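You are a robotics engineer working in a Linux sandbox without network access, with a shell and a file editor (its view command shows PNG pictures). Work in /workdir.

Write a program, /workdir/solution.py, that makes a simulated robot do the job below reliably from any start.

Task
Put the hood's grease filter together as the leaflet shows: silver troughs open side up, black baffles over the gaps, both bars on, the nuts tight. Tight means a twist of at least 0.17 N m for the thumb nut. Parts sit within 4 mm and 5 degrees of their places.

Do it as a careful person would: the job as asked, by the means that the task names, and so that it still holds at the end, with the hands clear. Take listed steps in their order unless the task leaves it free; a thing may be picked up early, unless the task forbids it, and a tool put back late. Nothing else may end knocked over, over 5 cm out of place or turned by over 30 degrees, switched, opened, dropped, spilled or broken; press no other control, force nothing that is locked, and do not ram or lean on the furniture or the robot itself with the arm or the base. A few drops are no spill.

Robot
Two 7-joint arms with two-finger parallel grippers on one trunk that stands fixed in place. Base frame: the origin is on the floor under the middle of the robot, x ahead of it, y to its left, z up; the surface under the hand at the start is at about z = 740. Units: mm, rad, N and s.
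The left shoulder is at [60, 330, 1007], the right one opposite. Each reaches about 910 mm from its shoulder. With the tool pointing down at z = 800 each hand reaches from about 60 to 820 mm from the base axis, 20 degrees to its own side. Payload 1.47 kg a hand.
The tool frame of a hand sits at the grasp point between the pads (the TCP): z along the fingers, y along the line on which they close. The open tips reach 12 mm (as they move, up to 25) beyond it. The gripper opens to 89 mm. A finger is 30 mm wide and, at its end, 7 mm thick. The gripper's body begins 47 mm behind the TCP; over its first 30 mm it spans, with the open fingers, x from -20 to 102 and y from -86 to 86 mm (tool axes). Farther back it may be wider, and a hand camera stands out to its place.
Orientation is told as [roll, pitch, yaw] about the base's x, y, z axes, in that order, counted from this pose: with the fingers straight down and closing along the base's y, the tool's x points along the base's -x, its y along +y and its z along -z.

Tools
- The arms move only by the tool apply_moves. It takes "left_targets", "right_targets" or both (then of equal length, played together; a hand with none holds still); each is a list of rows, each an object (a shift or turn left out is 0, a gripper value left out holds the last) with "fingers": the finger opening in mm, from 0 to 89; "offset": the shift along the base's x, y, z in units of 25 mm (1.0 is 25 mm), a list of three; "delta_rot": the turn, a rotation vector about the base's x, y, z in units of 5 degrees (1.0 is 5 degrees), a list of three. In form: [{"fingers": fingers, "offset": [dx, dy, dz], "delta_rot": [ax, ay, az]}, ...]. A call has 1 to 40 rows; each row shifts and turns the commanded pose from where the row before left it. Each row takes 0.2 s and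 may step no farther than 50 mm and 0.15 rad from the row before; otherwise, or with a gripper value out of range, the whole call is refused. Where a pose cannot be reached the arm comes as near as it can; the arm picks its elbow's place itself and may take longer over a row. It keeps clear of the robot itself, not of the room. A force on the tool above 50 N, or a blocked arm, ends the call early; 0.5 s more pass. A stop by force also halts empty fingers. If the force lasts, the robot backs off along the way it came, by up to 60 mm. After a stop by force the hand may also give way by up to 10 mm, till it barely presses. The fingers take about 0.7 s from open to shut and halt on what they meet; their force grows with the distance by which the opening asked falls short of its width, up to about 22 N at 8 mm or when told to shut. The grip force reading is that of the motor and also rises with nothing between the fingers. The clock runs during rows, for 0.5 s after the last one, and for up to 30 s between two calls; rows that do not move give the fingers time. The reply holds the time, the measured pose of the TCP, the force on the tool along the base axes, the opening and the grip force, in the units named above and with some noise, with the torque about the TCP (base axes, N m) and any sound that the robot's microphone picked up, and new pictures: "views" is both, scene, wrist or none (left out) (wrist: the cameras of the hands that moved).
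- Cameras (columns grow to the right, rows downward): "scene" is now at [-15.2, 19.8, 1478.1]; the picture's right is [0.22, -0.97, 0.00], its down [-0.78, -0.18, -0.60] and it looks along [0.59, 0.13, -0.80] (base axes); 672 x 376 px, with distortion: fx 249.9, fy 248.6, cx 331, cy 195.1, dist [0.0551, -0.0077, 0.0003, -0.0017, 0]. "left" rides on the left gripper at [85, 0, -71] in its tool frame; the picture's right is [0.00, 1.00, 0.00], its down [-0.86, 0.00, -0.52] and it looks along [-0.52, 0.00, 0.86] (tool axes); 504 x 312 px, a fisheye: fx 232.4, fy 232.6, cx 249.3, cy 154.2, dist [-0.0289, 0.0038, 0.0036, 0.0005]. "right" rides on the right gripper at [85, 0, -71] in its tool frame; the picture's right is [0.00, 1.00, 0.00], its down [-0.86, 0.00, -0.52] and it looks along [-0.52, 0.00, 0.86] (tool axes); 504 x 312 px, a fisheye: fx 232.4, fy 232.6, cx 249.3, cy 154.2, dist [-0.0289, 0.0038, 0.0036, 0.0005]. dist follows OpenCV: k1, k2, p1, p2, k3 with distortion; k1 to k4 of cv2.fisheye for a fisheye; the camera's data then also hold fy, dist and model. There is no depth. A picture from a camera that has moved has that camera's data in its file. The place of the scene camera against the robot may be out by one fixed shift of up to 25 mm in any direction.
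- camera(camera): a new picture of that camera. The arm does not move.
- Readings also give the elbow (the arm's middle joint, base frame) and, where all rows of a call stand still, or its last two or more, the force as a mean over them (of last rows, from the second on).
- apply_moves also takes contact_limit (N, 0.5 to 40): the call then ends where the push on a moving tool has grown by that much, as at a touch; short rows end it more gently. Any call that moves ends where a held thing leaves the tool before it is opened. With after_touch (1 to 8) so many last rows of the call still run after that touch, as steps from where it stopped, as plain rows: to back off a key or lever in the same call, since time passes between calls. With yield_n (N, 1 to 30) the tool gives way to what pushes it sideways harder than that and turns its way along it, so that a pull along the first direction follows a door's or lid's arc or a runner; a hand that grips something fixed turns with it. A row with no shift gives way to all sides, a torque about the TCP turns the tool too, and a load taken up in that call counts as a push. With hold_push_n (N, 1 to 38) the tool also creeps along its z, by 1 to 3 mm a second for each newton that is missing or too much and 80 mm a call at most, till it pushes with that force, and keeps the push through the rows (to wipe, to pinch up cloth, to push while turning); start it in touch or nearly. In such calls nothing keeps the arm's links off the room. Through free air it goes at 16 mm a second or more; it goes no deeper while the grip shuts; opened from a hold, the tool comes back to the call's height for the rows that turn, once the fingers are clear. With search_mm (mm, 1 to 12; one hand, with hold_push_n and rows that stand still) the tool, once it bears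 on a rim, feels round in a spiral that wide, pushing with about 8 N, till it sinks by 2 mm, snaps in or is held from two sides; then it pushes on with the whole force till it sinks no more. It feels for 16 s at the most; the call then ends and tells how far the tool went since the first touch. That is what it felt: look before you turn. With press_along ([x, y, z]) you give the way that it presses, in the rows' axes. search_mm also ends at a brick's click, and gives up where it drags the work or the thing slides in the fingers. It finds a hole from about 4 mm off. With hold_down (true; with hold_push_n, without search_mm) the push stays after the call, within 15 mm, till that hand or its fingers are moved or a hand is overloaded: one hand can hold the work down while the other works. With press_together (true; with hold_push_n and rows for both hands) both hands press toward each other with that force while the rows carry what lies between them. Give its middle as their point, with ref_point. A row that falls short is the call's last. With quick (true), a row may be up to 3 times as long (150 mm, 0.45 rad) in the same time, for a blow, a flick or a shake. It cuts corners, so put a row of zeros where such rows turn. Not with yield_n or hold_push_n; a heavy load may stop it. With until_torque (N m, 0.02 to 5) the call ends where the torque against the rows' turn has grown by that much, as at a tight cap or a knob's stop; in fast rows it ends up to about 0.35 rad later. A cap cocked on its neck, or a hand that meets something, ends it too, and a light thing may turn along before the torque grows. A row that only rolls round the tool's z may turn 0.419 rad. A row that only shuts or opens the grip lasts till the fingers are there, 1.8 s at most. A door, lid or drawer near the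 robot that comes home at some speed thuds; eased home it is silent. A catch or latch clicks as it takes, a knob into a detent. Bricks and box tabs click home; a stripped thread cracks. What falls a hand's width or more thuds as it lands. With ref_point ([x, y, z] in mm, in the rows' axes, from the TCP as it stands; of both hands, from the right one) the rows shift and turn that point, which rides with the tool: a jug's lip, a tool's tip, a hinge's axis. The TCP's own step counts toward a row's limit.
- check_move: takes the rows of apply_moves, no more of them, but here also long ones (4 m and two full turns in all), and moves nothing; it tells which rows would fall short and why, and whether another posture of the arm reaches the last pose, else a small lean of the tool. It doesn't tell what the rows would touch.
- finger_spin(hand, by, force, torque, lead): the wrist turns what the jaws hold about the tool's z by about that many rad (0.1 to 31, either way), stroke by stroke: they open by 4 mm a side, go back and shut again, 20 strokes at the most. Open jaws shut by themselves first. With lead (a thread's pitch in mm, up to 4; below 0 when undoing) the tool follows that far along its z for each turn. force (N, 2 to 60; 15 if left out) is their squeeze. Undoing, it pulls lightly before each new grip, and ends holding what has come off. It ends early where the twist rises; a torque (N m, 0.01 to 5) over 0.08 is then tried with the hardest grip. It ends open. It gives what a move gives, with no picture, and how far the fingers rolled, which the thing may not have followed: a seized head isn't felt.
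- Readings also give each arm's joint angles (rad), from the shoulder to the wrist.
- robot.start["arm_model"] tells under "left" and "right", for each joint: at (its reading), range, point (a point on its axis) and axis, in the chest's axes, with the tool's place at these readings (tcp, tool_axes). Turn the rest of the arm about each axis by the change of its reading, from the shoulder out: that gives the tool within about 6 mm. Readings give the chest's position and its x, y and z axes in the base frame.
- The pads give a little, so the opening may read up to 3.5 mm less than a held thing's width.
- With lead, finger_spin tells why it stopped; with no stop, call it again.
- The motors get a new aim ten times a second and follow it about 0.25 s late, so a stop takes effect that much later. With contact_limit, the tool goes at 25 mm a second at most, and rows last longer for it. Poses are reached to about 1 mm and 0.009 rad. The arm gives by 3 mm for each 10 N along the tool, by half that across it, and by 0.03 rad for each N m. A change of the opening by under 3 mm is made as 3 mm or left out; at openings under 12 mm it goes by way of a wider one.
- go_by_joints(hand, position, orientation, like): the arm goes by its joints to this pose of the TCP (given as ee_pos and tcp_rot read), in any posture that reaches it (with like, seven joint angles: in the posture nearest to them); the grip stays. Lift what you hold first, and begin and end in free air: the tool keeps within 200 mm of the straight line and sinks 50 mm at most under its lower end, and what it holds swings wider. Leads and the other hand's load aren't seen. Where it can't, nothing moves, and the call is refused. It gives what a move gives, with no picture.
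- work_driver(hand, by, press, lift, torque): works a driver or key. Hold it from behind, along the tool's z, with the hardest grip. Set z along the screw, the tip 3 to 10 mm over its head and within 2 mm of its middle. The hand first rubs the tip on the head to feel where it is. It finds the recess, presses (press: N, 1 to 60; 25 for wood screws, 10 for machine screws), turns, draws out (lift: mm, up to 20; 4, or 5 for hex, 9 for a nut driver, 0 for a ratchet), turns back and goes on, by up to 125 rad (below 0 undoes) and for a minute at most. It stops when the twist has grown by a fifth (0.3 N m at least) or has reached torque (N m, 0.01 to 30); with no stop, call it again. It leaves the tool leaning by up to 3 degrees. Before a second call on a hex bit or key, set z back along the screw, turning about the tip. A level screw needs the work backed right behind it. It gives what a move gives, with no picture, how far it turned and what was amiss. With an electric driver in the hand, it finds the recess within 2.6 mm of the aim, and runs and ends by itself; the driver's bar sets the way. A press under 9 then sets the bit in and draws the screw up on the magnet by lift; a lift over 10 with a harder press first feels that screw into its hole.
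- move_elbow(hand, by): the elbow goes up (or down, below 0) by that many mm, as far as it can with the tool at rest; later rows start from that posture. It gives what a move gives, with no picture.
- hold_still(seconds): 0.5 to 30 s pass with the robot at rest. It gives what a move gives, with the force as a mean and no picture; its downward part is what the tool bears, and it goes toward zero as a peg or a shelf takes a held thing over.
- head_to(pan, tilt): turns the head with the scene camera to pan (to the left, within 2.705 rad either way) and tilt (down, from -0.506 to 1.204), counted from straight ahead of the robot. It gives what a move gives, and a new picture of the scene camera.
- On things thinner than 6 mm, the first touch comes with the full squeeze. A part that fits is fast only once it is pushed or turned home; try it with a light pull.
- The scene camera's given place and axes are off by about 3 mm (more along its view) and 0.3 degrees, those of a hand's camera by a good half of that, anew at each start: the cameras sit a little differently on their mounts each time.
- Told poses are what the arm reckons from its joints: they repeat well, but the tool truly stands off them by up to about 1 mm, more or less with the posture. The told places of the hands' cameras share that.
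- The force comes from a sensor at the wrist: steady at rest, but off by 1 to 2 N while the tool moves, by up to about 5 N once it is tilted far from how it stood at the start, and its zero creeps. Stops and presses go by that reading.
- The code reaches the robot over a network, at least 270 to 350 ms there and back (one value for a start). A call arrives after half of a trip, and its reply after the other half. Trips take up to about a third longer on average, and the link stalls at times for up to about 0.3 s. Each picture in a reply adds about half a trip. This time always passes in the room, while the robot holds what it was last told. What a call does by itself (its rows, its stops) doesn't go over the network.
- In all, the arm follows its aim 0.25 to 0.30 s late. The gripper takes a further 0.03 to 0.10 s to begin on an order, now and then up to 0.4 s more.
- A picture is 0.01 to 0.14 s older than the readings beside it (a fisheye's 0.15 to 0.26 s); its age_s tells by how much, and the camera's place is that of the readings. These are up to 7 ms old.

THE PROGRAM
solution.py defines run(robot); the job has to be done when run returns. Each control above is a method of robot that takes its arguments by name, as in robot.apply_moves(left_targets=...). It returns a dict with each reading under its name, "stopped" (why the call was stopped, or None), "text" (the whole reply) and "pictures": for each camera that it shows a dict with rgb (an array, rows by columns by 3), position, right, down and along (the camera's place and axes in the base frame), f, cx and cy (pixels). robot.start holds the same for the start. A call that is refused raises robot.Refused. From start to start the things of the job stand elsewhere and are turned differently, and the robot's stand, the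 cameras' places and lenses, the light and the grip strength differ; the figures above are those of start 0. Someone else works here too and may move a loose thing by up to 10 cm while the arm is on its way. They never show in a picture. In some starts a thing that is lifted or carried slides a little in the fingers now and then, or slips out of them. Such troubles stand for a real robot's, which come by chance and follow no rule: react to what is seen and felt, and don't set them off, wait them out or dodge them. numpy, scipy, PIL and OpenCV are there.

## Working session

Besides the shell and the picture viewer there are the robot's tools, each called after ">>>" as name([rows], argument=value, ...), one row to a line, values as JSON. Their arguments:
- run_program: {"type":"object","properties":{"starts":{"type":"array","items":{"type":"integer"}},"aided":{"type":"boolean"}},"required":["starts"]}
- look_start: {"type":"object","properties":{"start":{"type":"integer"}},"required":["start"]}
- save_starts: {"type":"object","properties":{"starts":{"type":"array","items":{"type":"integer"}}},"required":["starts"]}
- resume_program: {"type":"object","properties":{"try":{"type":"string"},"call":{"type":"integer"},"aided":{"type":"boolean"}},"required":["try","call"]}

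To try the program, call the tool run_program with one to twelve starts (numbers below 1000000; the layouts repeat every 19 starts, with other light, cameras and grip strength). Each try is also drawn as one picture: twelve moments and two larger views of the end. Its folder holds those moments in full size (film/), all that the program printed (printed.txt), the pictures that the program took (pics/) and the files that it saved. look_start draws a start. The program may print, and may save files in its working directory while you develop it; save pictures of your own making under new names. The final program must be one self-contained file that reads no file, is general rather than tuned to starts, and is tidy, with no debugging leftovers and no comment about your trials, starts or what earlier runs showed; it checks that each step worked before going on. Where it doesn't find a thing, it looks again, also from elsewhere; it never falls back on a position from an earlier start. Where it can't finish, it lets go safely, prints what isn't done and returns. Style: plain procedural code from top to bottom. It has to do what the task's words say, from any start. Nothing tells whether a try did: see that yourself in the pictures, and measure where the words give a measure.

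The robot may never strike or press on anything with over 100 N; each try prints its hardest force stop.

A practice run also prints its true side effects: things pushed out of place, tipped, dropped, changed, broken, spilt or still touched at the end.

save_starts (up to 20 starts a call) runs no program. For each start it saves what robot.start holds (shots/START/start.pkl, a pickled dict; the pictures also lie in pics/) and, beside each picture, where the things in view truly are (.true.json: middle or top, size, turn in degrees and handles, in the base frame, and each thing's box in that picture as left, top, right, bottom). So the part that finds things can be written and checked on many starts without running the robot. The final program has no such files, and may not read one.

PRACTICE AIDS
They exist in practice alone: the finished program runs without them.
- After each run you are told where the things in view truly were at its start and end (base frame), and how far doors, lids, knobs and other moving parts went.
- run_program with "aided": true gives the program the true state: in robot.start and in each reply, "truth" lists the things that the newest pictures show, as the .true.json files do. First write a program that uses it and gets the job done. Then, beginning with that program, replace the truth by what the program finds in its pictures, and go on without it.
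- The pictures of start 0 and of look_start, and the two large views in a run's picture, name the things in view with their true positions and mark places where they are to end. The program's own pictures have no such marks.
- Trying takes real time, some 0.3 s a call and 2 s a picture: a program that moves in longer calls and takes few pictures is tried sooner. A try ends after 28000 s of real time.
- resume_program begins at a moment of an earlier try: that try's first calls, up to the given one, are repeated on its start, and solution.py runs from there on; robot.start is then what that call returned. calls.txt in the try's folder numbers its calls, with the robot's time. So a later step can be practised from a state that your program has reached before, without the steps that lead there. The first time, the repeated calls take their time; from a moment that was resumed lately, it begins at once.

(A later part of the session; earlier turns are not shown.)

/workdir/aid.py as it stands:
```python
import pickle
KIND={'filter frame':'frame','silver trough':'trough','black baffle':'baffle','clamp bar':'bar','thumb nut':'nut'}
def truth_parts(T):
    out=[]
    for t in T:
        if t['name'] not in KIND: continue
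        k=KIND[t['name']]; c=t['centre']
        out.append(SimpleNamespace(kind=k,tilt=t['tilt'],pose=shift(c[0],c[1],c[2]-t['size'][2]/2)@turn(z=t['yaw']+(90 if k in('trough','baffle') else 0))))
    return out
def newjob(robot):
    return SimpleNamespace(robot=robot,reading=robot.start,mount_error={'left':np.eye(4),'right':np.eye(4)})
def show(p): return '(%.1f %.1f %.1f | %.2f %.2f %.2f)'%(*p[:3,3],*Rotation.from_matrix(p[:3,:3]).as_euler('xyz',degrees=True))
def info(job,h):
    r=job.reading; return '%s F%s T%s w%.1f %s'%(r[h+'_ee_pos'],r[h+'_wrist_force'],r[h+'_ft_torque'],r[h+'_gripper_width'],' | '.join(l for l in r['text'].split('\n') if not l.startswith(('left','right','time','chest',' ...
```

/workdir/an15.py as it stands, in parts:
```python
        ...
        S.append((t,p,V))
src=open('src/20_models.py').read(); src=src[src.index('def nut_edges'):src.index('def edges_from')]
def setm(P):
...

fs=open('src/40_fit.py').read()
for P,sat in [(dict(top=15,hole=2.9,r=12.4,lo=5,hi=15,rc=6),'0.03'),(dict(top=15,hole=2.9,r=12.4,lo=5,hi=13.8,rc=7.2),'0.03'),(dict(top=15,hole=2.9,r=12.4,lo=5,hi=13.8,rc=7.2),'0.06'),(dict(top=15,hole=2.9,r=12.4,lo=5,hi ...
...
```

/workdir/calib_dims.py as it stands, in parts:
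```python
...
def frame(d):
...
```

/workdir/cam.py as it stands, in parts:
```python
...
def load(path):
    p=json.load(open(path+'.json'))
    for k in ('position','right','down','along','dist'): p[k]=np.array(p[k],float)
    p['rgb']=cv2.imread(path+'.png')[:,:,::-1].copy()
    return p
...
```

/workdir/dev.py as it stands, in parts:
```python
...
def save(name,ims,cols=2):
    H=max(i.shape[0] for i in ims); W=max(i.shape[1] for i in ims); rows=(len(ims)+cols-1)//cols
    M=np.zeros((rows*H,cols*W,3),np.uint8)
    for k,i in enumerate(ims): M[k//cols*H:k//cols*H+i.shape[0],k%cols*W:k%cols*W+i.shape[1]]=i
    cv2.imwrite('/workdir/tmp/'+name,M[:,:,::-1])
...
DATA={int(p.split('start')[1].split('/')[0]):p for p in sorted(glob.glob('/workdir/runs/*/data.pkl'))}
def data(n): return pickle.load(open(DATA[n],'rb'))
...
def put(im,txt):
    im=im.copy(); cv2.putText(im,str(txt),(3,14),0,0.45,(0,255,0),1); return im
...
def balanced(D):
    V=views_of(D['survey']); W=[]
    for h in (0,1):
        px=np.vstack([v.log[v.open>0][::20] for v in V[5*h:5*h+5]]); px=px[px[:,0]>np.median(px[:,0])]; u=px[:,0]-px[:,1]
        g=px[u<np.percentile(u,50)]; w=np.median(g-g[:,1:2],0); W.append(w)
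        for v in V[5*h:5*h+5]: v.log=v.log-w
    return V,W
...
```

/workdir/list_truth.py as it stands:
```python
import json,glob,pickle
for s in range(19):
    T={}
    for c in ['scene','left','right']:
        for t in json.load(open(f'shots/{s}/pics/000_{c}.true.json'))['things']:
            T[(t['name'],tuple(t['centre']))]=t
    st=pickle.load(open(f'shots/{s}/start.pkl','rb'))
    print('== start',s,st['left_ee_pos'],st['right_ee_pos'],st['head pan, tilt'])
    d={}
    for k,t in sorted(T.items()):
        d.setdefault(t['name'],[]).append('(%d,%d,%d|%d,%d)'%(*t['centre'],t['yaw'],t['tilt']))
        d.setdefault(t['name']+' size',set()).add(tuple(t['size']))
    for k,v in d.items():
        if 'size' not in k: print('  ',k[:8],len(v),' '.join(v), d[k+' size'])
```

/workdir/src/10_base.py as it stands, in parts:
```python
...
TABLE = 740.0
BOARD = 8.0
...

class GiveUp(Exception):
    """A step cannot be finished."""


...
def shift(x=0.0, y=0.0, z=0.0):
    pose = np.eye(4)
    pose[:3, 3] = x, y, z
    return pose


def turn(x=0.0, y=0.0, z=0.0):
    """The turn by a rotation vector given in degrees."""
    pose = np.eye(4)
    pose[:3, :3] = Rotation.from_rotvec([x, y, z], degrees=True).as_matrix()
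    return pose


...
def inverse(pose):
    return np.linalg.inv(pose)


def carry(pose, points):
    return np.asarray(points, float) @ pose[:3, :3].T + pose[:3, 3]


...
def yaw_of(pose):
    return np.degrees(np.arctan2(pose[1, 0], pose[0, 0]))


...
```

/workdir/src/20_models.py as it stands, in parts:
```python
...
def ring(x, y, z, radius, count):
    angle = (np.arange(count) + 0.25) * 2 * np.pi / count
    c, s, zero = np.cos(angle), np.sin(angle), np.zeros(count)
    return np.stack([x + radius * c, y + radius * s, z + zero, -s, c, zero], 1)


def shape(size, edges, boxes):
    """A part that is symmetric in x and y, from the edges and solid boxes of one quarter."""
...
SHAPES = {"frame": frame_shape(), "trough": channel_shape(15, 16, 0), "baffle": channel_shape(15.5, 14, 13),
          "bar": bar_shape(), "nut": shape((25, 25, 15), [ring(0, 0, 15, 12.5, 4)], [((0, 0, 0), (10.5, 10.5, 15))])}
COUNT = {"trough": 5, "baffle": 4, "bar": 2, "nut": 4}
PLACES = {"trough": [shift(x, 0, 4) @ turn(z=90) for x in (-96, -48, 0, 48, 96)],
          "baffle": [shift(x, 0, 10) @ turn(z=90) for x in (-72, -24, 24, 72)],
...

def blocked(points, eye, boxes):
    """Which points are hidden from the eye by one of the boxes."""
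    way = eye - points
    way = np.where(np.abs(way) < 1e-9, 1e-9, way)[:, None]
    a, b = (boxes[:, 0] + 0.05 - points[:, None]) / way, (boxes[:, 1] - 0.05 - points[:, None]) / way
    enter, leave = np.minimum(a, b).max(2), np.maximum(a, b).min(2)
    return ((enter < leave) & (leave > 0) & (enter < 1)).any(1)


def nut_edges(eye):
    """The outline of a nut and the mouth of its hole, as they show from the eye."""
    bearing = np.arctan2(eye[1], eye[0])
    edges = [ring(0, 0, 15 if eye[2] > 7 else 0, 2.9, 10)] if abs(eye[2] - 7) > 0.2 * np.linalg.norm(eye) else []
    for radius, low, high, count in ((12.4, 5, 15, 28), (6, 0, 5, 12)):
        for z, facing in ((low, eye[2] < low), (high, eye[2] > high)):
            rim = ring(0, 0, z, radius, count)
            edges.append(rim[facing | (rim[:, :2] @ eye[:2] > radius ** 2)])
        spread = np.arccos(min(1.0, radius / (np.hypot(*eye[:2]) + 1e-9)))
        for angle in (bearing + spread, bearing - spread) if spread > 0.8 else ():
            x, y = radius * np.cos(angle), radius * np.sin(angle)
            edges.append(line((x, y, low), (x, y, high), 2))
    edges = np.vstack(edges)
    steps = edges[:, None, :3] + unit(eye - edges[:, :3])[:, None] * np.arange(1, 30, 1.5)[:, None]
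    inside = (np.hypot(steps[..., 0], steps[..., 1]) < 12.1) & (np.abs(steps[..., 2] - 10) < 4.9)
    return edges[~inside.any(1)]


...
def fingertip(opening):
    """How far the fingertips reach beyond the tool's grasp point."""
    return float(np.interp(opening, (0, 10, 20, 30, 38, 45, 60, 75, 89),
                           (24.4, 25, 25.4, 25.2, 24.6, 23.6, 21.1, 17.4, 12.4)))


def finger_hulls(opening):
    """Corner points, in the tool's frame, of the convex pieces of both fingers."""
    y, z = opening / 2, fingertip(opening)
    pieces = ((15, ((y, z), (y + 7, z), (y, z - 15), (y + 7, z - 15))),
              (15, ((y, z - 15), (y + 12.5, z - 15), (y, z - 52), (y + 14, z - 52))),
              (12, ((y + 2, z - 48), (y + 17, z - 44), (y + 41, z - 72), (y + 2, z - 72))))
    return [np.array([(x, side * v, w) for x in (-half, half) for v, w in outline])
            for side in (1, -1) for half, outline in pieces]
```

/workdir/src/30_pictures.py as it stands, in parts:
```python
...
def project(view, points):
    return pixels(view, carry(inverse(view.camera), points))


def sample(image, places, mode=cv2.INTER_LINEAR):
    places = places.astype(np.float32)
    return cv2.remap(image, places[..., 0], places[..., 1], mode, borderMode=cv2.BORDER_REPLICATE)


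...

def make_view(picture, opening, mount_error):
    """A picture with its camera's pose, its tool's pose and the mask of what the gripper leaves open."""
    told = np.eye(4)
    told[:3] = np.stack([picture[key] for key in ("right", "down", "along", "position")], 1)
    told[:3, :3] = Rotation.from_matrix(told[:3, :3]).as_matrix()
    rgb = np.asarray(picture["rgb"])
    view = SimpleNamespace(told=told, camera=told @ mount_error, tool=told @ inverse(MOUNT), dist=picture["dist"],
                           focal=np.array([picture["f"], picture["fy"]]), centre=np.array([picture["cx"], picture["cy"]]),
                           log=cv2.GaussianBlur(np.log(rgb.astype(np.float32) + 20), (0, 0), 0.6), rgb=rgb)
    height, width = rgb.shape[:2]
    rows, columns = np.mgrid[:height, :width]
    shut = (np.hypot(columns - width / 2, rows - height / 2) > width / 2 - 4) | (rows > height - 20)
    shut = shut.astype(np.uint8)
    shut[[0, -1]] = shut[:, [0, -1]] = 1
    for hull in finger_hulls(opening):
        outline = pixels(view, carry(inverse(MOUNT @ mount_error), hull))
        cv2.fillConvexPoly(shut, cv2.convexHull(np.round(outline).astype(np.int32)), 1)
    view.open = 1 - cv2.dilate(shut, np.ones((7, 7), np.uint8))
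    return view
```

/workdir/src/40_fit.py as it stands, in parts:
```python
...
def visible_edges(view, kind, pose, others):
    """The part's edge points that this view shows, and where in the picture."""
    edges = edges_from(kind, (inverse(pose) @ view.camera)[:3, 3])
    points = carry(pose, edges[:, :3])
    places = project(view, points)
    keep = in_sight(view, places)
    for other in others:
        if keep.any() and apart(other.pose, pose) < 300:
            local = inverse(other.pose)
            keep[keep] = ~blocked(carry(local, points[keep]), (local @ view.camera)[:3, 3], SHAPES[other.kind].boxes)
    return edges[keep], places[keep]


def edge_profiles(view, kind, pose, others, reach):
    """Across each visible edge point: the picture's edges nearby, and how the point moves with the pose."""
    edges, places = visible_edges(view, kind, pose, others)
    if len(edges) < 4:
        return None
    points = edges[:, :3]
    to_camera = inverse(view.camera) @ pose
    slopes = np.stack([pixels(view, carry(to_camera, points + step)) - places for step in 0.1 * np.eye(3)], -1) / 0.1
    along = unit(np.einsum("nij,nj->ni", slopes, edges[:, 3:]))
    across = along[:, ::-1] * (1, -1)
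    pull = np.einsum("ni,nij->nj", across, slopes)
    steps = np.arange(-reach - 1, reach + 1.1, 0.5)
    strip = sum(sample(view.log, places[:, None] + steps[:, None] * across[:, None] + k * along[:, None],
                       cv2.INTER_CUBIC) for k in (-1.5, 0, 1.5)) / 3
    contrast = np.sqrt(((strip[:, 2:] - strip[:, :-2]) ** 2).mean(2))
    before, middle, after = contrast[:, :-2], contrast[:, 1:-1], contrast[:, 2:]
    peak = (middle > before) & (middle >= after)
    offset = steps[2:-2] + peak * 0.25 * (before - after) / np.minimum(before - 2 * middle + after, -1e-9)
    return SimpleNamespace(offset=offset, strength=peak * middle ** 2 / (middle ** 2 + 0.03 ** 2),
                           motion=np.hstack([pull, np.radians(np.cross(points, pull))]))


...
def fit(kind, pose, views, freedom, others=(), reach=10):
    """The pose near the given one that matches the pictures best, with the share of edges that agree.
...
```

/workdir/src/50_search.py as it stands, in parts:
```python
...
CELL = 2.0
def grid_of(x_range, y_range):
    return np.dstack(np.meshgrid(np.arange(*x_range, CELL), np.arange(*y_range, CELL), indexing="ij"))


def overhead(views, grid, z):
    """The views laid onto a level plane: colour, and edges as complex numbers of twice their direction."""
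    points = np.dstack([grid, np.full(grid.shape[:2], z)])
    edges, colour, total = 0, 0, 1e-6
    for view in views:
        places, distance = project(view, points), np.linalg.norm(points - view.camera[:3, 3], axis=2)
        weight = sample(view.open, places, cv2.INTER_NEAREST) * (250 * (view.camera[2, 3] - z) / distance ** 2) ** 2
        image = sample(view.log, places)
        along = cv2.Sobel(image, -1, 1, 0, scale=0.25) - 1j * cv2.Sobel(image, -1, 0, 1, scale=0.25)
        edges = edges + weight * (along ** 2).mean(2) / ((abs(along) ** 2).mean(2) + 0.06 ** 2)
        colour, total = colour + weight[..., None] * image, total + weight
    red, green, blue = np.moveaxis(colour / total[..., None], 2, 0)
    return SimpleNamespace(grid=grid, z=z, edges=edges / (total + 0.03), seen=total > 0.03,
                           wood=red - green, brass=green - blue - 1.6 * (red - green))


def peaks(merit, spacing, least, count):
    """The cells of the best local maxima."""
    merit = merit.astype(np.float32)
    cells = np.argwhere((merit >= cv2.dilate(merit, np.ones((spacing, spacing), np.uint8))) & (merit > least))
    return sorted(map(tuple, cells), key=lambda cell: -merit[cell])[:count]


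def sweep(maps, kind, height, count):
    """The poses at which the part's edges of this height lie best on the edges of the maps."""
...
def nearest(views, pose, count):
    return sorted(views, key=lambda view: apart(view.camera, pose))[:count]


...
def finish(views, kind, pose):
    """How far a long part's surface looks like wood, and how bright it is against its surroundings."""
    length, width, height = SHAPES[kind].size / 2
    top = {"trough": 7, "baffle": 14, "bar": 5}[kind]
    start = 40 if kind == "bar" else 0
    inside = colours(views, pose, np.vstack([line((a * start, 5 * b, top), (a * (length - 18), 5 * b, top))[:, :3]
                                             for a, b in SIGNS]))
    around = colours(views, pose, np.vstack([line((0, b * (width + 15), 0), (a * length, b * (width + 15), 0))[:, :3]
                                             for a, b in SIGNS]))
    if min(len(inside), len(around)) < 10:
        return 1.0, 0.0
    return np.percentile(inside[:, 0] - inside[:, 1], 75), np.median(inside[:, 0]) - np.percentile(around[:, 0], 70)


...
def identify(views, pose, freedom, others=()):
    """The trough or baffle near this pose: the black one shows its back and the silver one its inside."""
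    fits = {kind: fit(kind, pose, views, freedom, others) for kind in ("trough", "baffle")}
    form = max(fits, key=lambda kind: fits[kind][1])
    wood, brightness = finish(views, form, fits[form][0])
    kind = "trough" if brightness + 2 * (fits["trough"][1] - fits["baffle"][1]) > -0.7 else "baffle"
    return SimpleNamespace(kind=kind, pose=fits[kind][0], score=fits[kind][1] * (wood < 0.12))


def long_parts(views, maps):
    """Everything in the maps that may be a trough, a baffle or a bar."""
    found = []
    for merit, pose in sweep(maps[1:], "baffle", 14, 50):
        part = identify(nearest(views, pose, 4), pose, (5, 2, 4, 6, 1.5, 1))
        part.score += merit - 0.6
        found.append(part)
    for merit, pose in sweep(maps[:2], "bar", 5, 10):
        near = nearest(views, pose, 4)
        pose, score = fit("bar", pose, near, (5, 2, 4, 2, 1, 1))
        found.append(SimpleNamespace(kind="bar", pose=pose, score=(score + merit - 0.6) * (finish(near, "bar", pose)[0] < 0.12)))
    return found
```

View /workdir/start0/pics/000_scene.png

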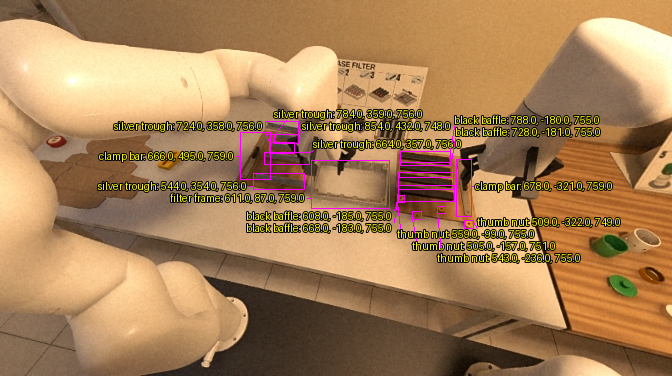

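```bash
cd /workdir && python3 list_truth.py 2>&1 | tail -54 | sed 's/ {.*//' ; python3 -c "
import pickle
s=pickle.load(open('shots/0/start.pkl','rb'))
m=s['arm_model']; print(m.keys()); 
for k,v in m['left'].items(): print(k,v)
print([k for k in s])
"
```

```text
== start 10 [435.3, 157.0, 1060.3] [397.9, -235.7, 1072.6] [0.033, 0.888]
   black ba 4 (561,-223,755|0,0) (621,-223,755|0,0) (681,-223,755|0,0) (741,-224,755|0,0)
   clamp ba 2 (605,455,759|3,0) (625,-361,759|0,0)
   filter f 1 (572,46,759|-94,0)
   silver t 5 (487,311,756|3,0) (547,314,756|3,0) (607,317,756|3,0) (667,320,756|3,0) (727,323,756|3,0)
   thumb nu 4 (458,-134,751|98,42) (459,-208,752|159,51) (466,-300,755|-90,0) (501,-142,755|-90,0)
== start 11 [385.2, 71.4, 1075.0] [405.5, -222.8, 1064.0] [-0.01, 0.867]
   black ba 4 (559,-238,755|0,0) (619,-238,755|0,0) (679,-238,755|0,0) (739,-238,755|0,0)
   clamp ba 2 (624,-376,759|0,0) (630,453,759|0,0)
   filter f 1 (620,1,759|-173,0)
   silver t 5 (505,315,756|0,0) (565,315,756|0,0) (625,315,756|0,0) (685,315,756|0,0) (745,315,756|0,0)
   thumb nu 4 (467,-283,755|-171,0) (471,-179,755|-60,0) (792,-344,751|86,41) (792,-243,751|123,47)
== start 12 [375.8, 111.2, 1067.9] [420.4, -192.1, 1056.1] [0.152, 0.904]
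   black ba 4 (565,-235,755|0,0) (625,-235,755|0,0) (685,-235,755|0,0) (745,-235,755|0,0)
   clamp ba 2 (620,454,759|-1,0) (656,-372,759|-177,0)
   filter f 1 (564,42,759|-93,0)
   silver t 5 (492,319,756|-1,0) (552,318,756|-1,0) (629,322,756|-1,0) (672,315,756|-1,0) (732,313,756|-1,0)
   thumb nu 4 (476,-132,755|176,0) (490,-210,755|-110,0) (505,-265,755|-90,0) (522,-165,755|97,0)
== start 13 [487.3, 96.1, 994.1] [412.8, -208.8, 1075.0] [0.065, 0.894]
   black ba 4 (550,-232,755|-3,0) (610,-235,755|-3,0) (670,-238,755|-3,0) (730,-242,755|-3,0)
   clamp ba 2 (607,-373,759|-3,0) (613,410,759|-2,0)
   filter f 1 (613,25,759|179,0)
   silver t 5 (485,275,756|-2,0) (545,274,756|-2,0) (605,272,756|-2,0) (665,270,756|-2,0) (725,269,756|-2,0)
   thumb nu 4 (453,-128,751|-104,45) (460,-201,755|123,0) (500,-295,755|100,0) (787,-205,750|80,36)
== start 14 [579.8, 221.3, 983.2] [463.2, -231.0, 1000.2] [0.007, 0.827]
   black ba 4 (615,-235,755|0,0) (675,-235,755|0,0) (735,-235,755|0,0) (812,-208,755|-176,0)
   clamp ba 2 (664,453,759|-2,0) (680,-373,759|0,0)
   filter f 1 (658,43,759|-88,0)
   silver t 5 (535,319,756|-2,0) (595,317,756|-2,0) (655,315,756|-2,0) (714,313,756|-2,0) (774,311,756|-2,0)
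   thumb nu 4 (500,-229,752|94,90) (511,-336,749|153,15) (512,-170,751|94,44) (535,-276,755|136,0)
== start 15 [373.8, 118.1, 1088.6] [523.4, -328.2, 982.5] [-0.033, 0.906]
   black ba 4 (565,-235,755|0,0) (625,-235,755|0,0) (685,-235,755|0,0) (745,-235,755|0,0)
   clamp ba 2 (550,459,759|-176,0) (593,-381,759|172,0)
   filter f 1 (594,31,759|177,0)
   silver t 5 (460,298,755|-32,6) (565,315,756|0,0) (625,315,756|0,0) (685,315,756|0,0) (745,315,756|0,0)
   thumb nu 4 (461,-264,749|166,15) (505,-265,755|-90,0) (507,-196,755|-1,0) (517,-305,755|169,0)
== start 16 [439.7, 144.2, 1053.5] [412.6, -209.6, 1053.8] [0.131, 0.904]
   black ba 4 (546,-231,755|-1,0) (606,-231,755|-1,0) (666,-232,755|-1,0) (726,-233,755|-1,0)
   clamp ba 2 (609,-369,759|-1,0) (630,453,759|0,0)
   filter f 1 (572,47,759|-97,0)
   silver t 5 (460,413,753|179,20) (565,315,756|0,0) (625,315,756|0,0) (685,315,756|0,0) (745,315,756|0,0)
   thumb nu 4 (461,-197,755|-168,0) (467,-326,755|-112,0) (486,-260,755|-91,0) (487,-150,755|-91,0)
== start 17 [430.2, 170.4, 1033.3] [441.3, -141.5, 1057.9] [0.188, 0.859]
   black ba 4 (601,-137,755|-2,0) (661,-139,755|-2,0) (721,-141,755|-2,0) (781,-143,755|-2,0)
   clamp ba 2 (661,-277,759|-2,0) (680,553,759|0,0)
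   filter f 1 (640,140,759|-90,0)
   silver t 5 (517,396,756|-150,7) (615,415,756|0,0) (662,397,756|-178,0) (735,415,756|0,0) (795,415,756|0,0)
   thumb nu 4 (509,-173,755|122,0) (517,-220,755|88,0) (537,-93,755|9,0) (539,-32,755|-92,0)
== start 18 [427.7, 176.5, 1020.4] [417.0, -200.9, 1057.6] [0.014, 0.888]
   black ba 4 (553,-222,755|-3,0) (613,-225,755|-3,0) (673,-229,755|-3,0) (733,-233,755|-3,0)
   clamp ba 2 (610,-363,759|-3,0) (611,445,759|2,0)
   filter f 1 (590,40,759|-90,0)
   silver t 5 (492,302,756|2,0) (552,305,756|2,0) (612,307,756|2,0) (672,310,756|2,0) (732,313,756|2,0)
   thumb nu 4 (446,-188,752|-98,90) (448,-144,752|91,90) (467,-266,755|-161,0) (493,-315,755|-5,0)
dict_keys(['left', 'right'])
at [0.66288, -0.19024, -0.20263, 2.15409, -0.04346, 1.1767, -2.6611]
range [[-3.05433, 3.05433], [-2.02458, 2.05949], [-3.05433, 3.05433], [-0.05236, 3.15905], [-3.05433, 3.05433], [-1.65806, 3.10669], [-3.05433, 3.05433]]
point [[60.0, 330.0, 0.0], [60.0, 330.0, 0.0], [16.3, 364.1, 287.7], [62.7, 341.3, 297.4], [370.9, 184.6, 236.5], [370.9, 184.6, 236.5], [438.2, 149.7, 139.3]]
axis [[0.0, 0.0, -1.0], [0.6154, 0.7882, 0.0], [0.149, -0.1163, -0.982], [0.447, 0.8937, -0.0381], [-0.8182, 0.4257, 0.3864], [0.4623, 0.8867, 0.002], [0.0015, -0.003, 1.0]]
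slides [False, False, False, False, False, False, False]
tcp [438.0, 150.2, -10.5]
tool_axes [[-1.0, 0.0, 0.0015], [0.0, 1.0, 0.003], [-0.0015, 0.003, -1.0]]
['stopped', 'text', 'time', 'left_ee_pos', 'left_tcp_rot', 'left_wrist_force', 'left_ft_torque', 'left_gripper_width', 'left_finger_force', 'left_joint angles', 'left_elbow', 'right_ee_pos', 'right_tcp_rot', 'right_wrist_force', 'right_ft_torque', 'right_gripper_width', 'right_finger_force', 'right_joint angles', 'right_elbow', 'chest position', 'chest axes', 'head pan, tilt', 'pictures', 'arm_model']
```

```bash
cd /workdir && cat > t1.py <<'E'
exec(open('dev.py').read())
grid=grid_of((200,1000),(-650,700)); ims=[]
for n in (0,3,4,13,14,17):
    D=data(n); V,W=balanced(D)
    pts=np.dstack([grid,np.full(grid.shape[:2],746.)]); col=0; tot=1e-6
    for v in V:
        pl=project(v,pts); d=np.linalg.norm(pts-v.camera[:3,3],axis=2); w=sample(v.open,pl,cv2.INTER_NEAREST)*(250*(v.camera[2,3]-746)/d**2)**4
        col=col+w[...,None]*sample(v.log,pl); tot=tot+w
    ims.append(put((np.exp(col/tot[...,None])-20).clip(0,255).astype(np.uint8)[::-1,::-1],n))
save('m.png',ims,2)
E
python3 t1.py
```

```text
(no output)
```

View /workdir/tmp/m.png

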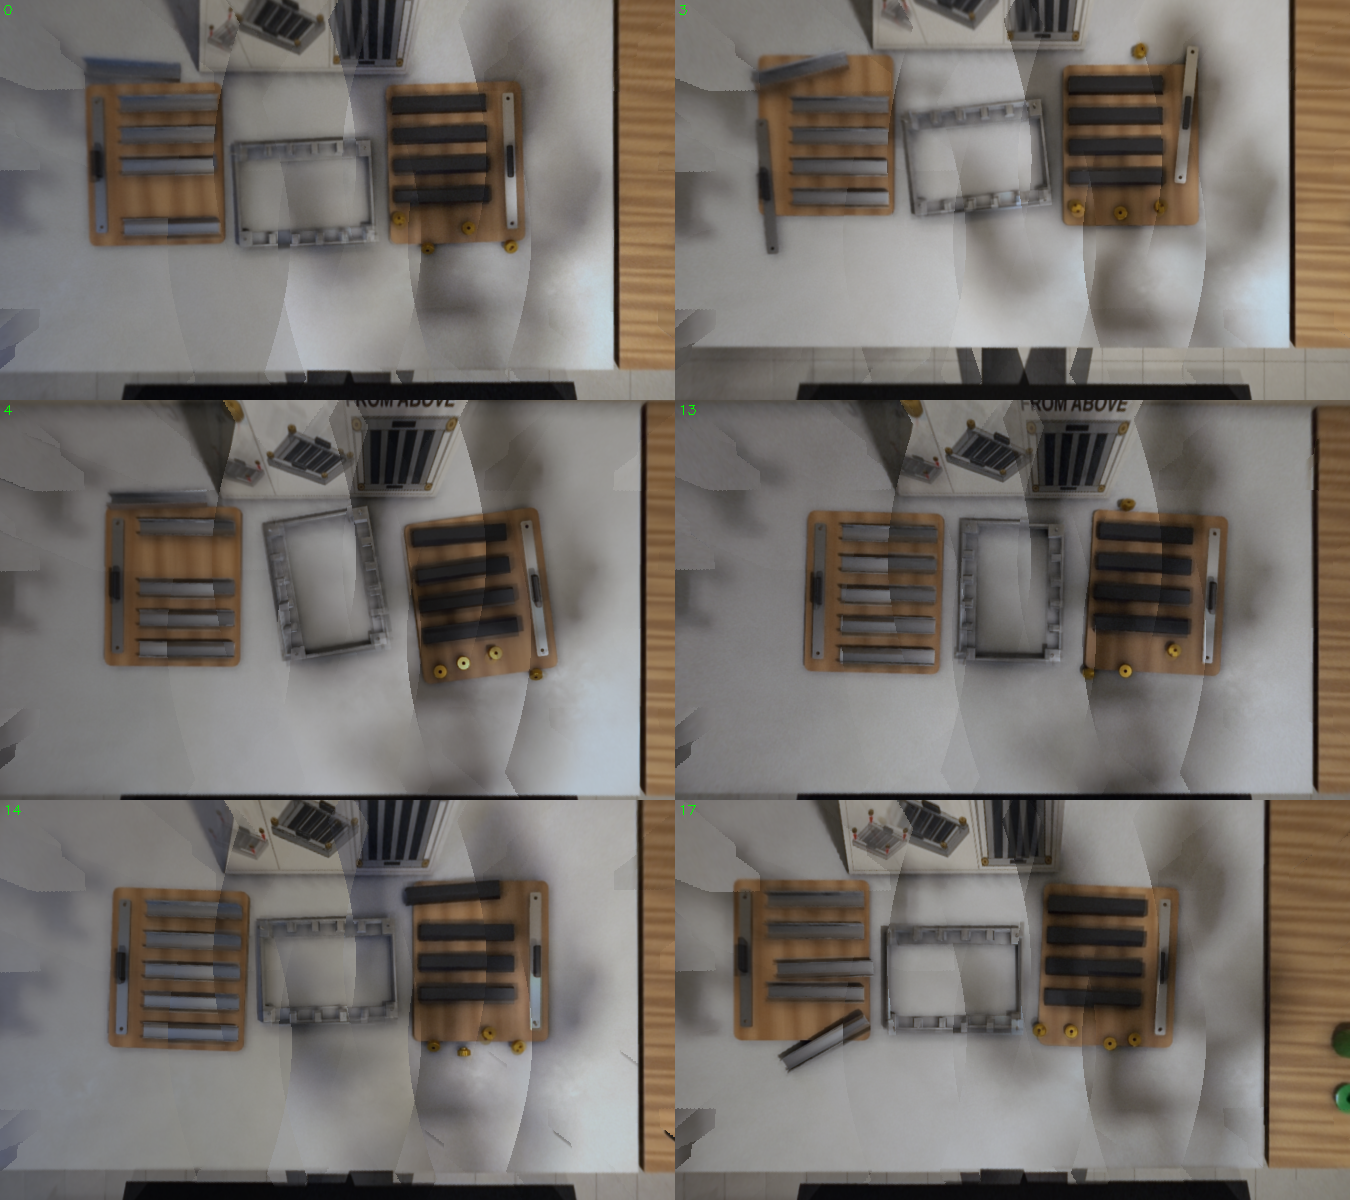

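```bash
cd /workdir && cat exp7.py; for r in 013 014 015 016; do echo == $r; cut -c1-260 runs/${r}_start6/printed.txt | tail -14; done
```

```text
def run(robot):
    job=newjob(robot); h='right'
    def nut():
        T=robot.camera(camera=h)['truth']; return [(t['centre'],t['yaw']) for t in T if t['name']=='thumb nut' and t['centre'][2]>765]
    print(nut())
    for tq in (0.22,0.25,0.3,0.5):
        job.reading=robot.finger_spin(hand=h,by=6,force=15,torque=tq,lead=1.0); print(tq,info(job,h)[60:],nut())
== 013
[505.  -85.3] [505.1 -85.  808.1] [0.2, 0.1, 0.3] up 810.9 -0.3
[505.1 -84.1] [505.1 -84.2 808.3] [0.4, -0.3, 0.2] up 810.9 -0.4
[505.1 -84.2] [505.3 -84.2 808.4] [0.3, 0.0, 0.4] up 810.9 -0.3
[503.5 -86.3] [503.3 -85.8 805.1] [-0.1, 0.0, -0.8] up 811.9 -0.4
[503.5 -85.9] [503.  -85.9 805.2] [-0.4, -0.2, -0.8] up 811.1 -0.4
[503.5 -85.9] [503.8 -85.7 807.3] [-0.4, -0.2, -0.3] up 811.2 -0.4
[504.2 -86.4] [504.1 -86.2 807.7] [-0.1, -0.1, 0.1] up 811.6 -0.2
[505.1 -85.8] [505.2 -85.9 808.4] [0.0, -0.3, 0.5] up 810.9 -0.5
[505.1 -85.9] [504.7 -85.9 808.1] [0.3, 0.0, 0.3] up 810.8 -0.2
[504.8 -86. ] [505.7 -85.7 808.2] [0.1, -0.3, 0.3] up 810.9 -0.2
[505.8 -86.5] [506.  -86.1 808.2] [0.2, -0.2, 0.5] up 810.8 -0.2
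[506.  -86.4] [506.3 -85.9 808.3] [0.1, 0.1, 0.5] up 810.8 -0.3
[507.4 -86.2] [507.4 -85.9 808.2] [0.3, -0.1, 0.7] up 810.8 -0.2
[507.2 -85.9] [507.1 -85.8 808.1] [0.4, -0.1, 0.3] up 810.6 -0.4
== 014
own [504.5 -86.1] [505.6 -85.7 807.7] -1.5 -1.5 -1.5 -1.5 -1.5 -1.7 -1.4 -1.6 -1.6 -1.5 -1.5 -1.5 -1.5 -1.5 [506.6, -85.7, 804.8] F[-4.7, -2.4, 3.6] T[-0.01, 0.16, 0.0] w24.8  33.7 s
own [507.  -85.9] [505.6 -84.  808.1] 0.0 -2.0 -2.9 [505.4, -85.3, 804.8] F[0.9, -4.5, 1.1] T[-0.06, 0.13, 0.02] w24.8  7.8 s
own [505.8 -85.7] [505.2 -88.2 808. ] 0.1 -0.2 -0.1 -0.1 0.0 0.0 0.0 -0.3 -3.5 [508.9, -88.7, 804.3] F[3.0, -2.6, 0.7] T[-0.03, -0.03, 0.0] w24.8  22.4 s
own [509.4 -88.8] [512.3 -89.2 804.1] 0.0 0.0 -0.3 0.0 -0.5 0.0 0.1 -0.4 -0.3 0.2 0.2 -0.9 -0.6 -0.2 [515.6, -88.8, 803.3] F[-0.2, -1.3, 3.7] T[0.03, 0.07, 0.03] w24.8  33.6 s
sm [515.8 -88.5] [517.1 -87.5 803.7] [522.9, -85.8, 794.7] F[0.1, -0.5, 1.4] T[0.03, -0.01, 0.01] w24.8 the right tool went since the first touch: [6.1, 1.6, -8.6] | stopped in row 3 (right hand): it sank and bears again, or is held from two sides; the command
sm [523.3 -86.2] [521.5 -83.9 802.6] [518.1, -84.7, 794.5] F[3.6, -2.0, 6.2] T[-0.02, 0.05, 0.03] w24.8 the right tool went since the first touch: [-4.5, -0.6, -0.7] 18.9 s
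sm [518.5 -84.9] [518.8 -87.6 801.7] [516.1, -82.6, 791.7] F[-1.2, -2.5, 6.1] T[0.01, 0.09, 0.02] w24.4 the right tool went since the first touch: [-2.8, 4.2, -2.4] 18.5 s
== 015
fingers rolled: 1.902
strokes: 3
stopped: the twist at the wrist rose to the torque asked for
[504.0, -83.8, 799.3] F[1.6, 0.6, 0.2] T[-0.01, -0.08, 0.06] w23.9 
2.272 [0.03, 0.01, 0.18] [1.6, 0.7, 0.2]
2.239 [-0.03, 0.15, 0.22] [1.3, 0.4, 0.1]
2.201 [-0.02, 0.16, 0.26] [0.8, 0.3, 0.1]
2.168 [0.13, -0.12, 0.16] [0.5, 0.0, 0.1]
2.133 [-0.05, 0.14, 0.24] [-0.6, 0.0, 1.1]
2.093 [0.12, 0.01, 0.15] [1.7, 0.8, 0.0]
2.061 [0.06, 0.12, 0.14] [1.5, 0.4, 0.1]
2.025 [-0.01, 0.11, 0.17] [-1.1, -0.3, 1.8]
1.991 [-0.06, 0.11, 0.17] [-0.7, -1.0, 1.8]
1.953 [0.11, 0.0, 0.11] [1.7, 0.8, 0.2]
== 016
[([505.0, -84.0, 777.0], -92.0)]
0.22 37.6 fingers rolled: 0.017 | strokes: 2 | stopped: the twist at the wrist rose to the torque asked for [([505.0, -84.0, 777.0], -93.0)]
0.25 37.6 fingers rolled: 0.017 | strokes: 2 | stopped: the twist at the wrist rose to the torque asked for [([505.0, -84.0, 777.0], -93.0)]
0.3 w37.6 fingers rolled: 0.995 | strokes: 2 | stopped: the twist at the wrist rose to the torque asked for [([505.0, -84.0, 777.0], -94.0)]
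0.5 w36.8 fingers rolled: 6.004 | strokes: 6 [([505.0, -83.0, 777.0], -96.0)]
```

```bash
cd /workdir && python3 - <<'E'
import re
def sub(f,a,b,n=1):
    s=open(f).read(); assert a in s,(f,a); open(f,'w').write(s.replace(a,b) if n==0 else s.replace(a,b,n))
f='src/20_models.py'
sub(f,'''"nut": shape((25, 25, 15), [ring(0, 0, 15, 12.5, 4)], [((0, 0, 0), (10.5, 10.5, 15))])}''',
'''"nut": shape((25, 25, 15), [ring(0, 0, 15, 12.5, 4)],
                                            [((0, 0, 0), (x, y, 15)) for x, y in ((12.4, 5), (9.5, 9.5), (5, 12.4))])}''')
sub(f,'((12.4, 5, 15, 28), (6, 0, 5, 12))','((12.4, 5, 13.8, 28), (7.2, 0, 5, 12))')
sub(f,'(np.abs(steps[..., 2] - 10) < 4.9)','(np.abs(steps[..., 2] - NUT_MIDDLE) < 4.3)')
sub(f,'''COUNT = {"trough": 5, "baffle": 4, "bar": 2, "nut": 4}
''','''NUT_MIDDLE = 9.4
''')
sub(f,'''def blocked(points''','''def thing(kind, pose, score=1.0, boxes=None):
    """Something on the table, with the boxes that it fills in its own frame."""
    return SimpleNamespace(kind=kind, pose=pose, score=score, boxes=SHAPES[kind].boxes if boxes is None else np.array(boxes))


def blocked(points''')
s=open(f).read()
s+='''def gripper_points(opening):
    """Points on the fingers, the body and the wrist, in the tool's frame."""
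    y, z = opening / 2, fingertip(opening)
    outline = [(y + out, z - back) for back in (0, 4, 8, 12) for out in (0, 3.5, 7)]
    outline += [(y + out, z - back) for back in (15, 20, 26, 34, 44) for out in (0, 13)] + [(y + 17, z - 44), (y + 30, z - 60)]
    fingers = [(x, side * v, w) for x in np.linspace(-15, 15, 7) for v, w in outline for side in (1, -1)]
    body = [(x, v, w) for x in np.linspace(-20, 102, 5) for v in np.linspace(-86, 86, 7) for w in (-47, -90)]
    return np.vstack([fingers, body, ring(0, 0, -170, 70, 12)[:, :3], ring(0, 0, -247, 80, 12)[:, :3]])


def clearance(points, things):
    """The least distance from the points to any of the things, up to 20 mm."""
    least = 20.0
    for other in things:
        local = carry(inverse(other.pose), points)
        local = local[((local > other.boxes.min((0, 1)) - least) & (local < other.boxes.max((0, 1)) + least)).all(1), None]
        outside = np.maximum(np.maximum(other.boxes[:, 0] - local, local - other.boxes[:, 1]), 0)
        least = np.linalg.norm(outside, axis=2).min(initial=least)
    return least


'''
open(f,'w').write(s.replace('''for half, outline in pieces]


def gripper''','''for half, outline in pieces]


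def gripper'''))
f='src/40_fit.py'
sub(f,'SHAPES[other.kind].boxes)','other.boxes)')
sub(f,'0.03 ** 2','0.04 ** 2')
f='src/30_pictures.py'
sub(f,'def make_view(picture, opening, mount_error):','def make_view(picture, opening, mount_error, white=0.0):')
sub(f,'(0, 0), 0.6), rgb=rgb)','(0, 0), 0.6) - white)\n    view.rgb = rgb  #DBG')
s=open(f).read()
s+='''def white_of(views):
    """The camera's colour cast, from the bright and least coloured parts of its pictures."""
    shades = np.vstack([view.log[view.open > 0][::20] for view in views])
    shades = shades[shades[:, 0] > np.median(shades[:, 0])]
    shades = shades - shades[:, 1:2]
    return np.median(shades[shades[:, 0] <= np.median(shades[:, 0])], 0)


def wood_of(log):
    return log[..., 0] - log[..., 1]


def brass_of(log):
    return log[..., 1] - log[..., 2] - 1.6 * wood_of(log)


'''
open(f,'w').write(s)
sub('src/10_base.py','''class GiveUp(Exception):
    """A step cannot be finished."""
''','''class Setback(Exception):
    """A step went wrong."""
''')
E
tail -c 300 src/40_fit.py; echo; tail -c 200 src/50_search.py | cat -A | tail -3; sed -n 1,200p src/20_models.py | grep -n "def " 
```

```text
e.T])
            miss, weight, _ = attraction(profiles, np.zeros(len(motion)), blur)
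            matrix += 0.2 * (motion.T * weight) @ motion
            pull += 0.2 * (motion.T * weight) @ miss
        change += np.linalg.solve(matrix, pull)
    return nudge(change[6:]), frame @ nudge(change[:6])

, score = fit("bar", pose, near, (5, 2, 4, 2, 1, 1))$
        found.append(SimpleNamespace(kind="bar", pose=pose, score=(score + merit - 0.6) * (finish(near, "bar", pose)[0] < 0.12)))$
    return found$
3:def line(start, end, spacing=5.0):
12:def ring(x, y, z, radius, count):
18:def shape(size, edges, boxes):
30:def frame_shape():
47:def channel_shape(half, height, web):
59:def bar_shape():
77:def thing(kind, pose, score=1.0, boxes=None):
82:def blocked(points, eye, boxes):
91:def nut_edges(eye):
109:def edges_from(kind, eye):
116:def fingertip(opening):
122:def finger_hulls(opening):
132:def gripper_points(opening):
142:def clearance(points, things):
```

```bash
cd /workdir && python3 - <<'E'
def sub(f,a,b,n=1):
    s=open(f).read(); assert a in s,(f,a); open(f,'w').write(s.replace(a,b) if n==0 else s.replace(a,b,n))
f='src/50_search.py'
sub(f,'''    red, green, blue = np.moveaxis(colour / total[..., None], 2, 0)
    return SimpleNamespace(grid=grid, z=z, edges=edges / (total + 0.03), seen=total > 0.03,
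                           wood=red - green, brass=green - blue - 1.6 * (red - green))''',
'''    return SimpleNamespace(grid=grid, z=z, edges=edges / (total + 0.03), seen=total > 0.03, log=colour / total[..., None])''')
sub(f,'np.percentile(inside[:, 0] - inside[:, 1], 75)','np.percentile(wood_of(inside), 75)')
sub(f,'return SimpleNamespace(kind=kind, pose=fits[kind][0], score=fits[kind][1] * (wood < 0.12))','return thing(kind, fits[kind][0], fits[kind][1] * (wood < 0.12))')
s=open(f).read()
s=s[:s.index('def long_parts')]+'''def long_parts(views, maps):
    """Everything in the maps that may be a trough, a baffle or a bar."""
    found = []
    for merit, pose in sweep(maps[1:], "baffle", 14, 60):
        part = identify(nearest(views, pose, 4), pose, (5, 2, 4, 6, 1.5, 1))
        part.score += merit - 0.6
        found.append(part)
    for merit, pose in sweep(maps[:-1], "bar", 5, 12):
        near = nearest(views, pose, 4)
        pose, score = fit("bar", pose, near, (5, 2, 4, 2, 1, 1))
        found.append(thing("bar", pose, (score + merit - 0.6) * (finish(near, "bar", pose)[0] < 0.12)))
    return found


def brass_spots(maps):
    """Everything in the maps that may be a nut."""
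    brass = np.array([cv2.blur(brass_of(m.log) * m.seen, (7, 7)) for m in maps])
    return [thing("nut", shift(*maps[0].grid[cell], maps[brass[(..., *cell)].argmax()].z - NUT_MIDDLE),
                  min(3 * brass.max(0)[cell], 0.9)) for cell in peaks(brass.max(0), 11, 0.1, 25)]


def nut_middle(views, guess):
    """The point near the guess at which all views show a disc of brass, and how full that disc is."""
    points = np.stack(np.meshgrid(*[np.arange(-15.0, 16)] * 3), -1).reshape(31, -1, 3) + guess
    total = 0
    for view in views:
        radius = view.focal[0] * 11.5 / np.linalg.norm(view.camera[:3, 3] - guess)
        half = int(radius) + 1
        disc = (np.hypot(*np.mgrid[-half:half + 1, -half:half + 1]) < radius).astype(np.float32)
        brass = np.clip(brass_of(view.log) / 0.15, 0, 1) * view.open
        total = total + sample(cv2.filter2D(brass, -1, disc / disc.sum()), project(view, points))
    weight = np.maximum(total - 0.93 * total.max(), 1e-9)
    return (points * weight[..., None]).sum((0, 1)) / weight.sum(), total.max() / len(views)


def fit_nut(views, middle):
    """The pose of a nut that may stand, lean or lie in any direction."""
    starts = [shift(*middle) @ turn(z=360 * k / count) @ turn(y=tilt) @ shift(z=-NUT_MIDDLE)
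              for tilt, count in ((0, 1), (25, 6), (48, 10), (90, 14), (140, 6), (180, 1)) for k in range(count)]
    pose = max((fit("nut", start, views, (1, 1, 1, 12, 12, 0), reach=7) for start in starts), key=lambda result: result[1])[0]
    return fit("nut", pose, views, (1, 1, 1, 4, 4, 0), reach=5)[0]


def find_leaflet(views):
    """The leaflet leans back behind the work; it stands where the views agree on its print."""
    across = np.arange(-450, 550, 3.0)
    sheet = np.concatenate(np.meshgrid(0.0, across, np.arange(0, 240, 3.0)), 1).transpose(0, 2, 1)
    best = (0.0, shift(1100, 0, TABLE))
    for x in range(700, 1000, 5):
        prints, masks = [], []
        for view in views:
            places = project(view, carry(shift(x, 0, TABLE) @ turn(y=30), sheet))
            grey = sample(view.log, places).mean(2)
            masks.append(cv2.erode(sample(view.open, places, cv2.INTER_NEAREST), np.ones((7, 7))))
            prints.append((cv2.GaussianBlur(grey, (0, 0), 1) - cv2.GaussianBlur(grey, (0, 0), 4)) * masks[-1])
        power = np.square(prints).sum(0)
        shared, whole = (np.convolve(a.sum(1), np.ones(140), "same")
                         for a in (np.sum(prints, 0) ** 2 - power, power * (np.sum(masks, 0) - 1.0)))
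        top = shared > 0.99 * shared.max()
        if shared.max() > best[0] * whole[top].mean():
            best = shared.max() / whole[top].mean(), shift(x, across[top].mean(), TABLE)
    return thing("leaflet", best[1] @ turn(y=30), best[0], [((-3, -225, -20), (300, 225, 330))])


def find_boards(ground):
    """The wooden boards on which the parts lie."""
    wood = ((wood_of(ground.log) > 0.15) & (brass_of(ground.log) < 0.08) & ground.seen).astype(np.uint8)
    wood = cv2.morphologyEx(cv2.morphologyEx(wood, cv2.MORPH_OPEN, np.ones((3, 3))), cv2.MORPH_CLOSE, np.ones((25, 25)))
    boards = []
    for outline in cv2.findContours(wood, cv2.RETR_EXTERNAL, cv2.CHAIN_APPROX_NONE)[0]:
        if cv2.contourArea(outline) * CELL ** 2 > 100 ** 2:
            middle, size, yaw = cv2.minAreaRect(ground.grid[outline[:, 0, 1], outline[:, 0, 0]].astype(np.float32))
            boards.append(thing("board", shift(*middle, TABLE) @ turn(z=yaw),
                                boxes=[((-size[0] / 2, -size[1] / 2, 0), (size[0] / 2, size[1] / 2, BOARD))]))
    return boards


def bare_table(ground, frame):
    """For each cell of the map, how far the plain table top around the frame reaches from it."""
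    plain = ground.seen & (np.abs(wood_of(ground.log)) < 0.12) & (cv2.blur(np.abs(ground.edges), (3, 3)) < 0.2)
    patches = cv2.connectedComponents(plain.astype(np.uint8), connectivity=4)[1]
    around = patches[plain & (np.abs(ground.grid - frame[:2, 3] + (220, 0)) < (50, 200)).all(2)]
    table = patches == np.bincount(around, minlength=1).argmax()
    return CELL * cv2.distanceTransform(np.pad(table & plain, 1).astype(np.uint8), cv2.DIST_L2, 5)[1:-1, 1:-1]


'''
open(f,'w').write(s)
E
printf '\n' >> src/40_fit.py
cat > t1.py <<'E'
exec(open('dev.py').read())
import time
grid=grid_of((150,1000),(-680,760)); ims=[]
for n in DATA:
    D=data(n); V,W=balanced(D); parts=truth_parts(D['truth']); fr=[p for p in parts if p.kind=='frame'][0]
    t=time.time(); L=find_leaflet(V); t1=time.time()-t
    g=overhead(V,grid,748); B=find_boards(g); g0=overhead(V,grid,740); room=bare_table(g0,fr.pose)
    print(n,L.pose[:2,3].round(),'%.2f'%L.score,'%.1fs'%t1,[(b.pose[:2,3].round().tolist(),(2*b.boxes[0,1,:2]).round().tolist(),round(yaw_of(b.pose))) for b in B])
    im=(np.exp(g.log)-20).clip(0,255).astype(np.uint8); im[room>0,1]=np.minimum(255,im[room>0,1].astype(int)+40)
    for b in B+[L]:
        c=b.boxes[0]; q=carry(b.pose,[(c[i,0],c[j,1],8) for i,j in((0,0),(0,1),(1,1),(1,0))])[:,:2]
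        cv2.polylines(im,[np.round((q-grid[0,0])/2)[:,::-1].astype(np.int32)],True,(255,0,0),1)
    ims.append(put(cv2.resize(im[::-1,::-1].copy(),None,fx=.7,fy=.7,interpolation=cv2.INTER_AREA),n))
save('m.png',ims,3)
E
python3 t1.py
```

```text
0 [850. 106.] 0.90 1.2s [([696.0, -211.0], [369.0, 269.0], 1), ([672.0, 386.0], [323.0, 270.0], 2), ([631.0, -604.0], [152.0, 734.0], 90)]
1 [800. -12.] 0.96 1.1s [([631.0, 293.0], [270.0, 318.0], 90), ([612.0, -313.0], [334.0, 270.0], 2), ([604.0, -653.0], [54.0, 788.0], 90)]
10 [800.  50.] 0.91 1.1s [([621.0, -250.0], [268.0, 318.0], 90), ([610.0, 346.0], [318.0, 271.0], 3), ([607.0, -627.0], [782.0, 106.0], 0)]
11 [800.  40.] 0.98 1.1s [([631.0, 343.0], [318.0, 270.0], 0), ([625.0, -267.0], [270.0, 322.0], 90), ([605.0, -630.0], [100.0, 786.0], 90)]
13 [800.  44.] 0.92 1.2s [([614.0, 300.0], [272.0, 319.0], 88), ([615.0, -262.0], [272.0, 321.0], 87), ([608.0, -628.0], [104.0, 780.0], 90)]
14 [850.  51.] 0.92 1.1s [([674.0, -261.0], [270.0, 320.0], 90), ([660.0, 340.0], [273.0, 318.0], 88), ([628.0, -628.0], [104.0, 740.0], 90)]
17 [850. 158.] 0.95 1.3s [([677.0, 444.0], [268.0, 318.0], 90), ([691.0, -168.0], [268.0, 370.0], 87), ([633.0, -579.0], [202.0, 730.0], 90)]
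18 [805.   3.] 0.90 1.1s [([612.0, -252.0], [268.0, 332.0], 87), ([614.0, 335.0], [320.0, 271.0], 2), ([606.0, -629.0], [102.0, 784.0], 90)]
3 [900. 110.] 0.85 1.3s [([727.0, 394.0], [317.0, 270.0], 1), ([708.0, -211.0], [270.0, 320.0], 90), ([652.0, -605.0], [150.0, 692.0], 90)]
4 [795.  46.] 0.82 1.3s [([627.0, 351.0], [270.0, 318.0], 90), ([607.0, -262.0], [323.0, 272.0], 7), ([605.0, -631.0], [98.0, 786.0], 90)]
8 [805.  45.] 0.89 1.3s [([631.0, -264.0], [268.0, 314.0], 90), ([626.0, 345.0], [270.0, 324.0], 90), ([609.0, -628.0], [104.0, 778.0], 90)]
9 [800. -52.] 0.95 1.1s [([620.0, -358.0], [271.0, 319.0], 87), ([594.0, 246.0], [319.0, 270.0], 4)]
```

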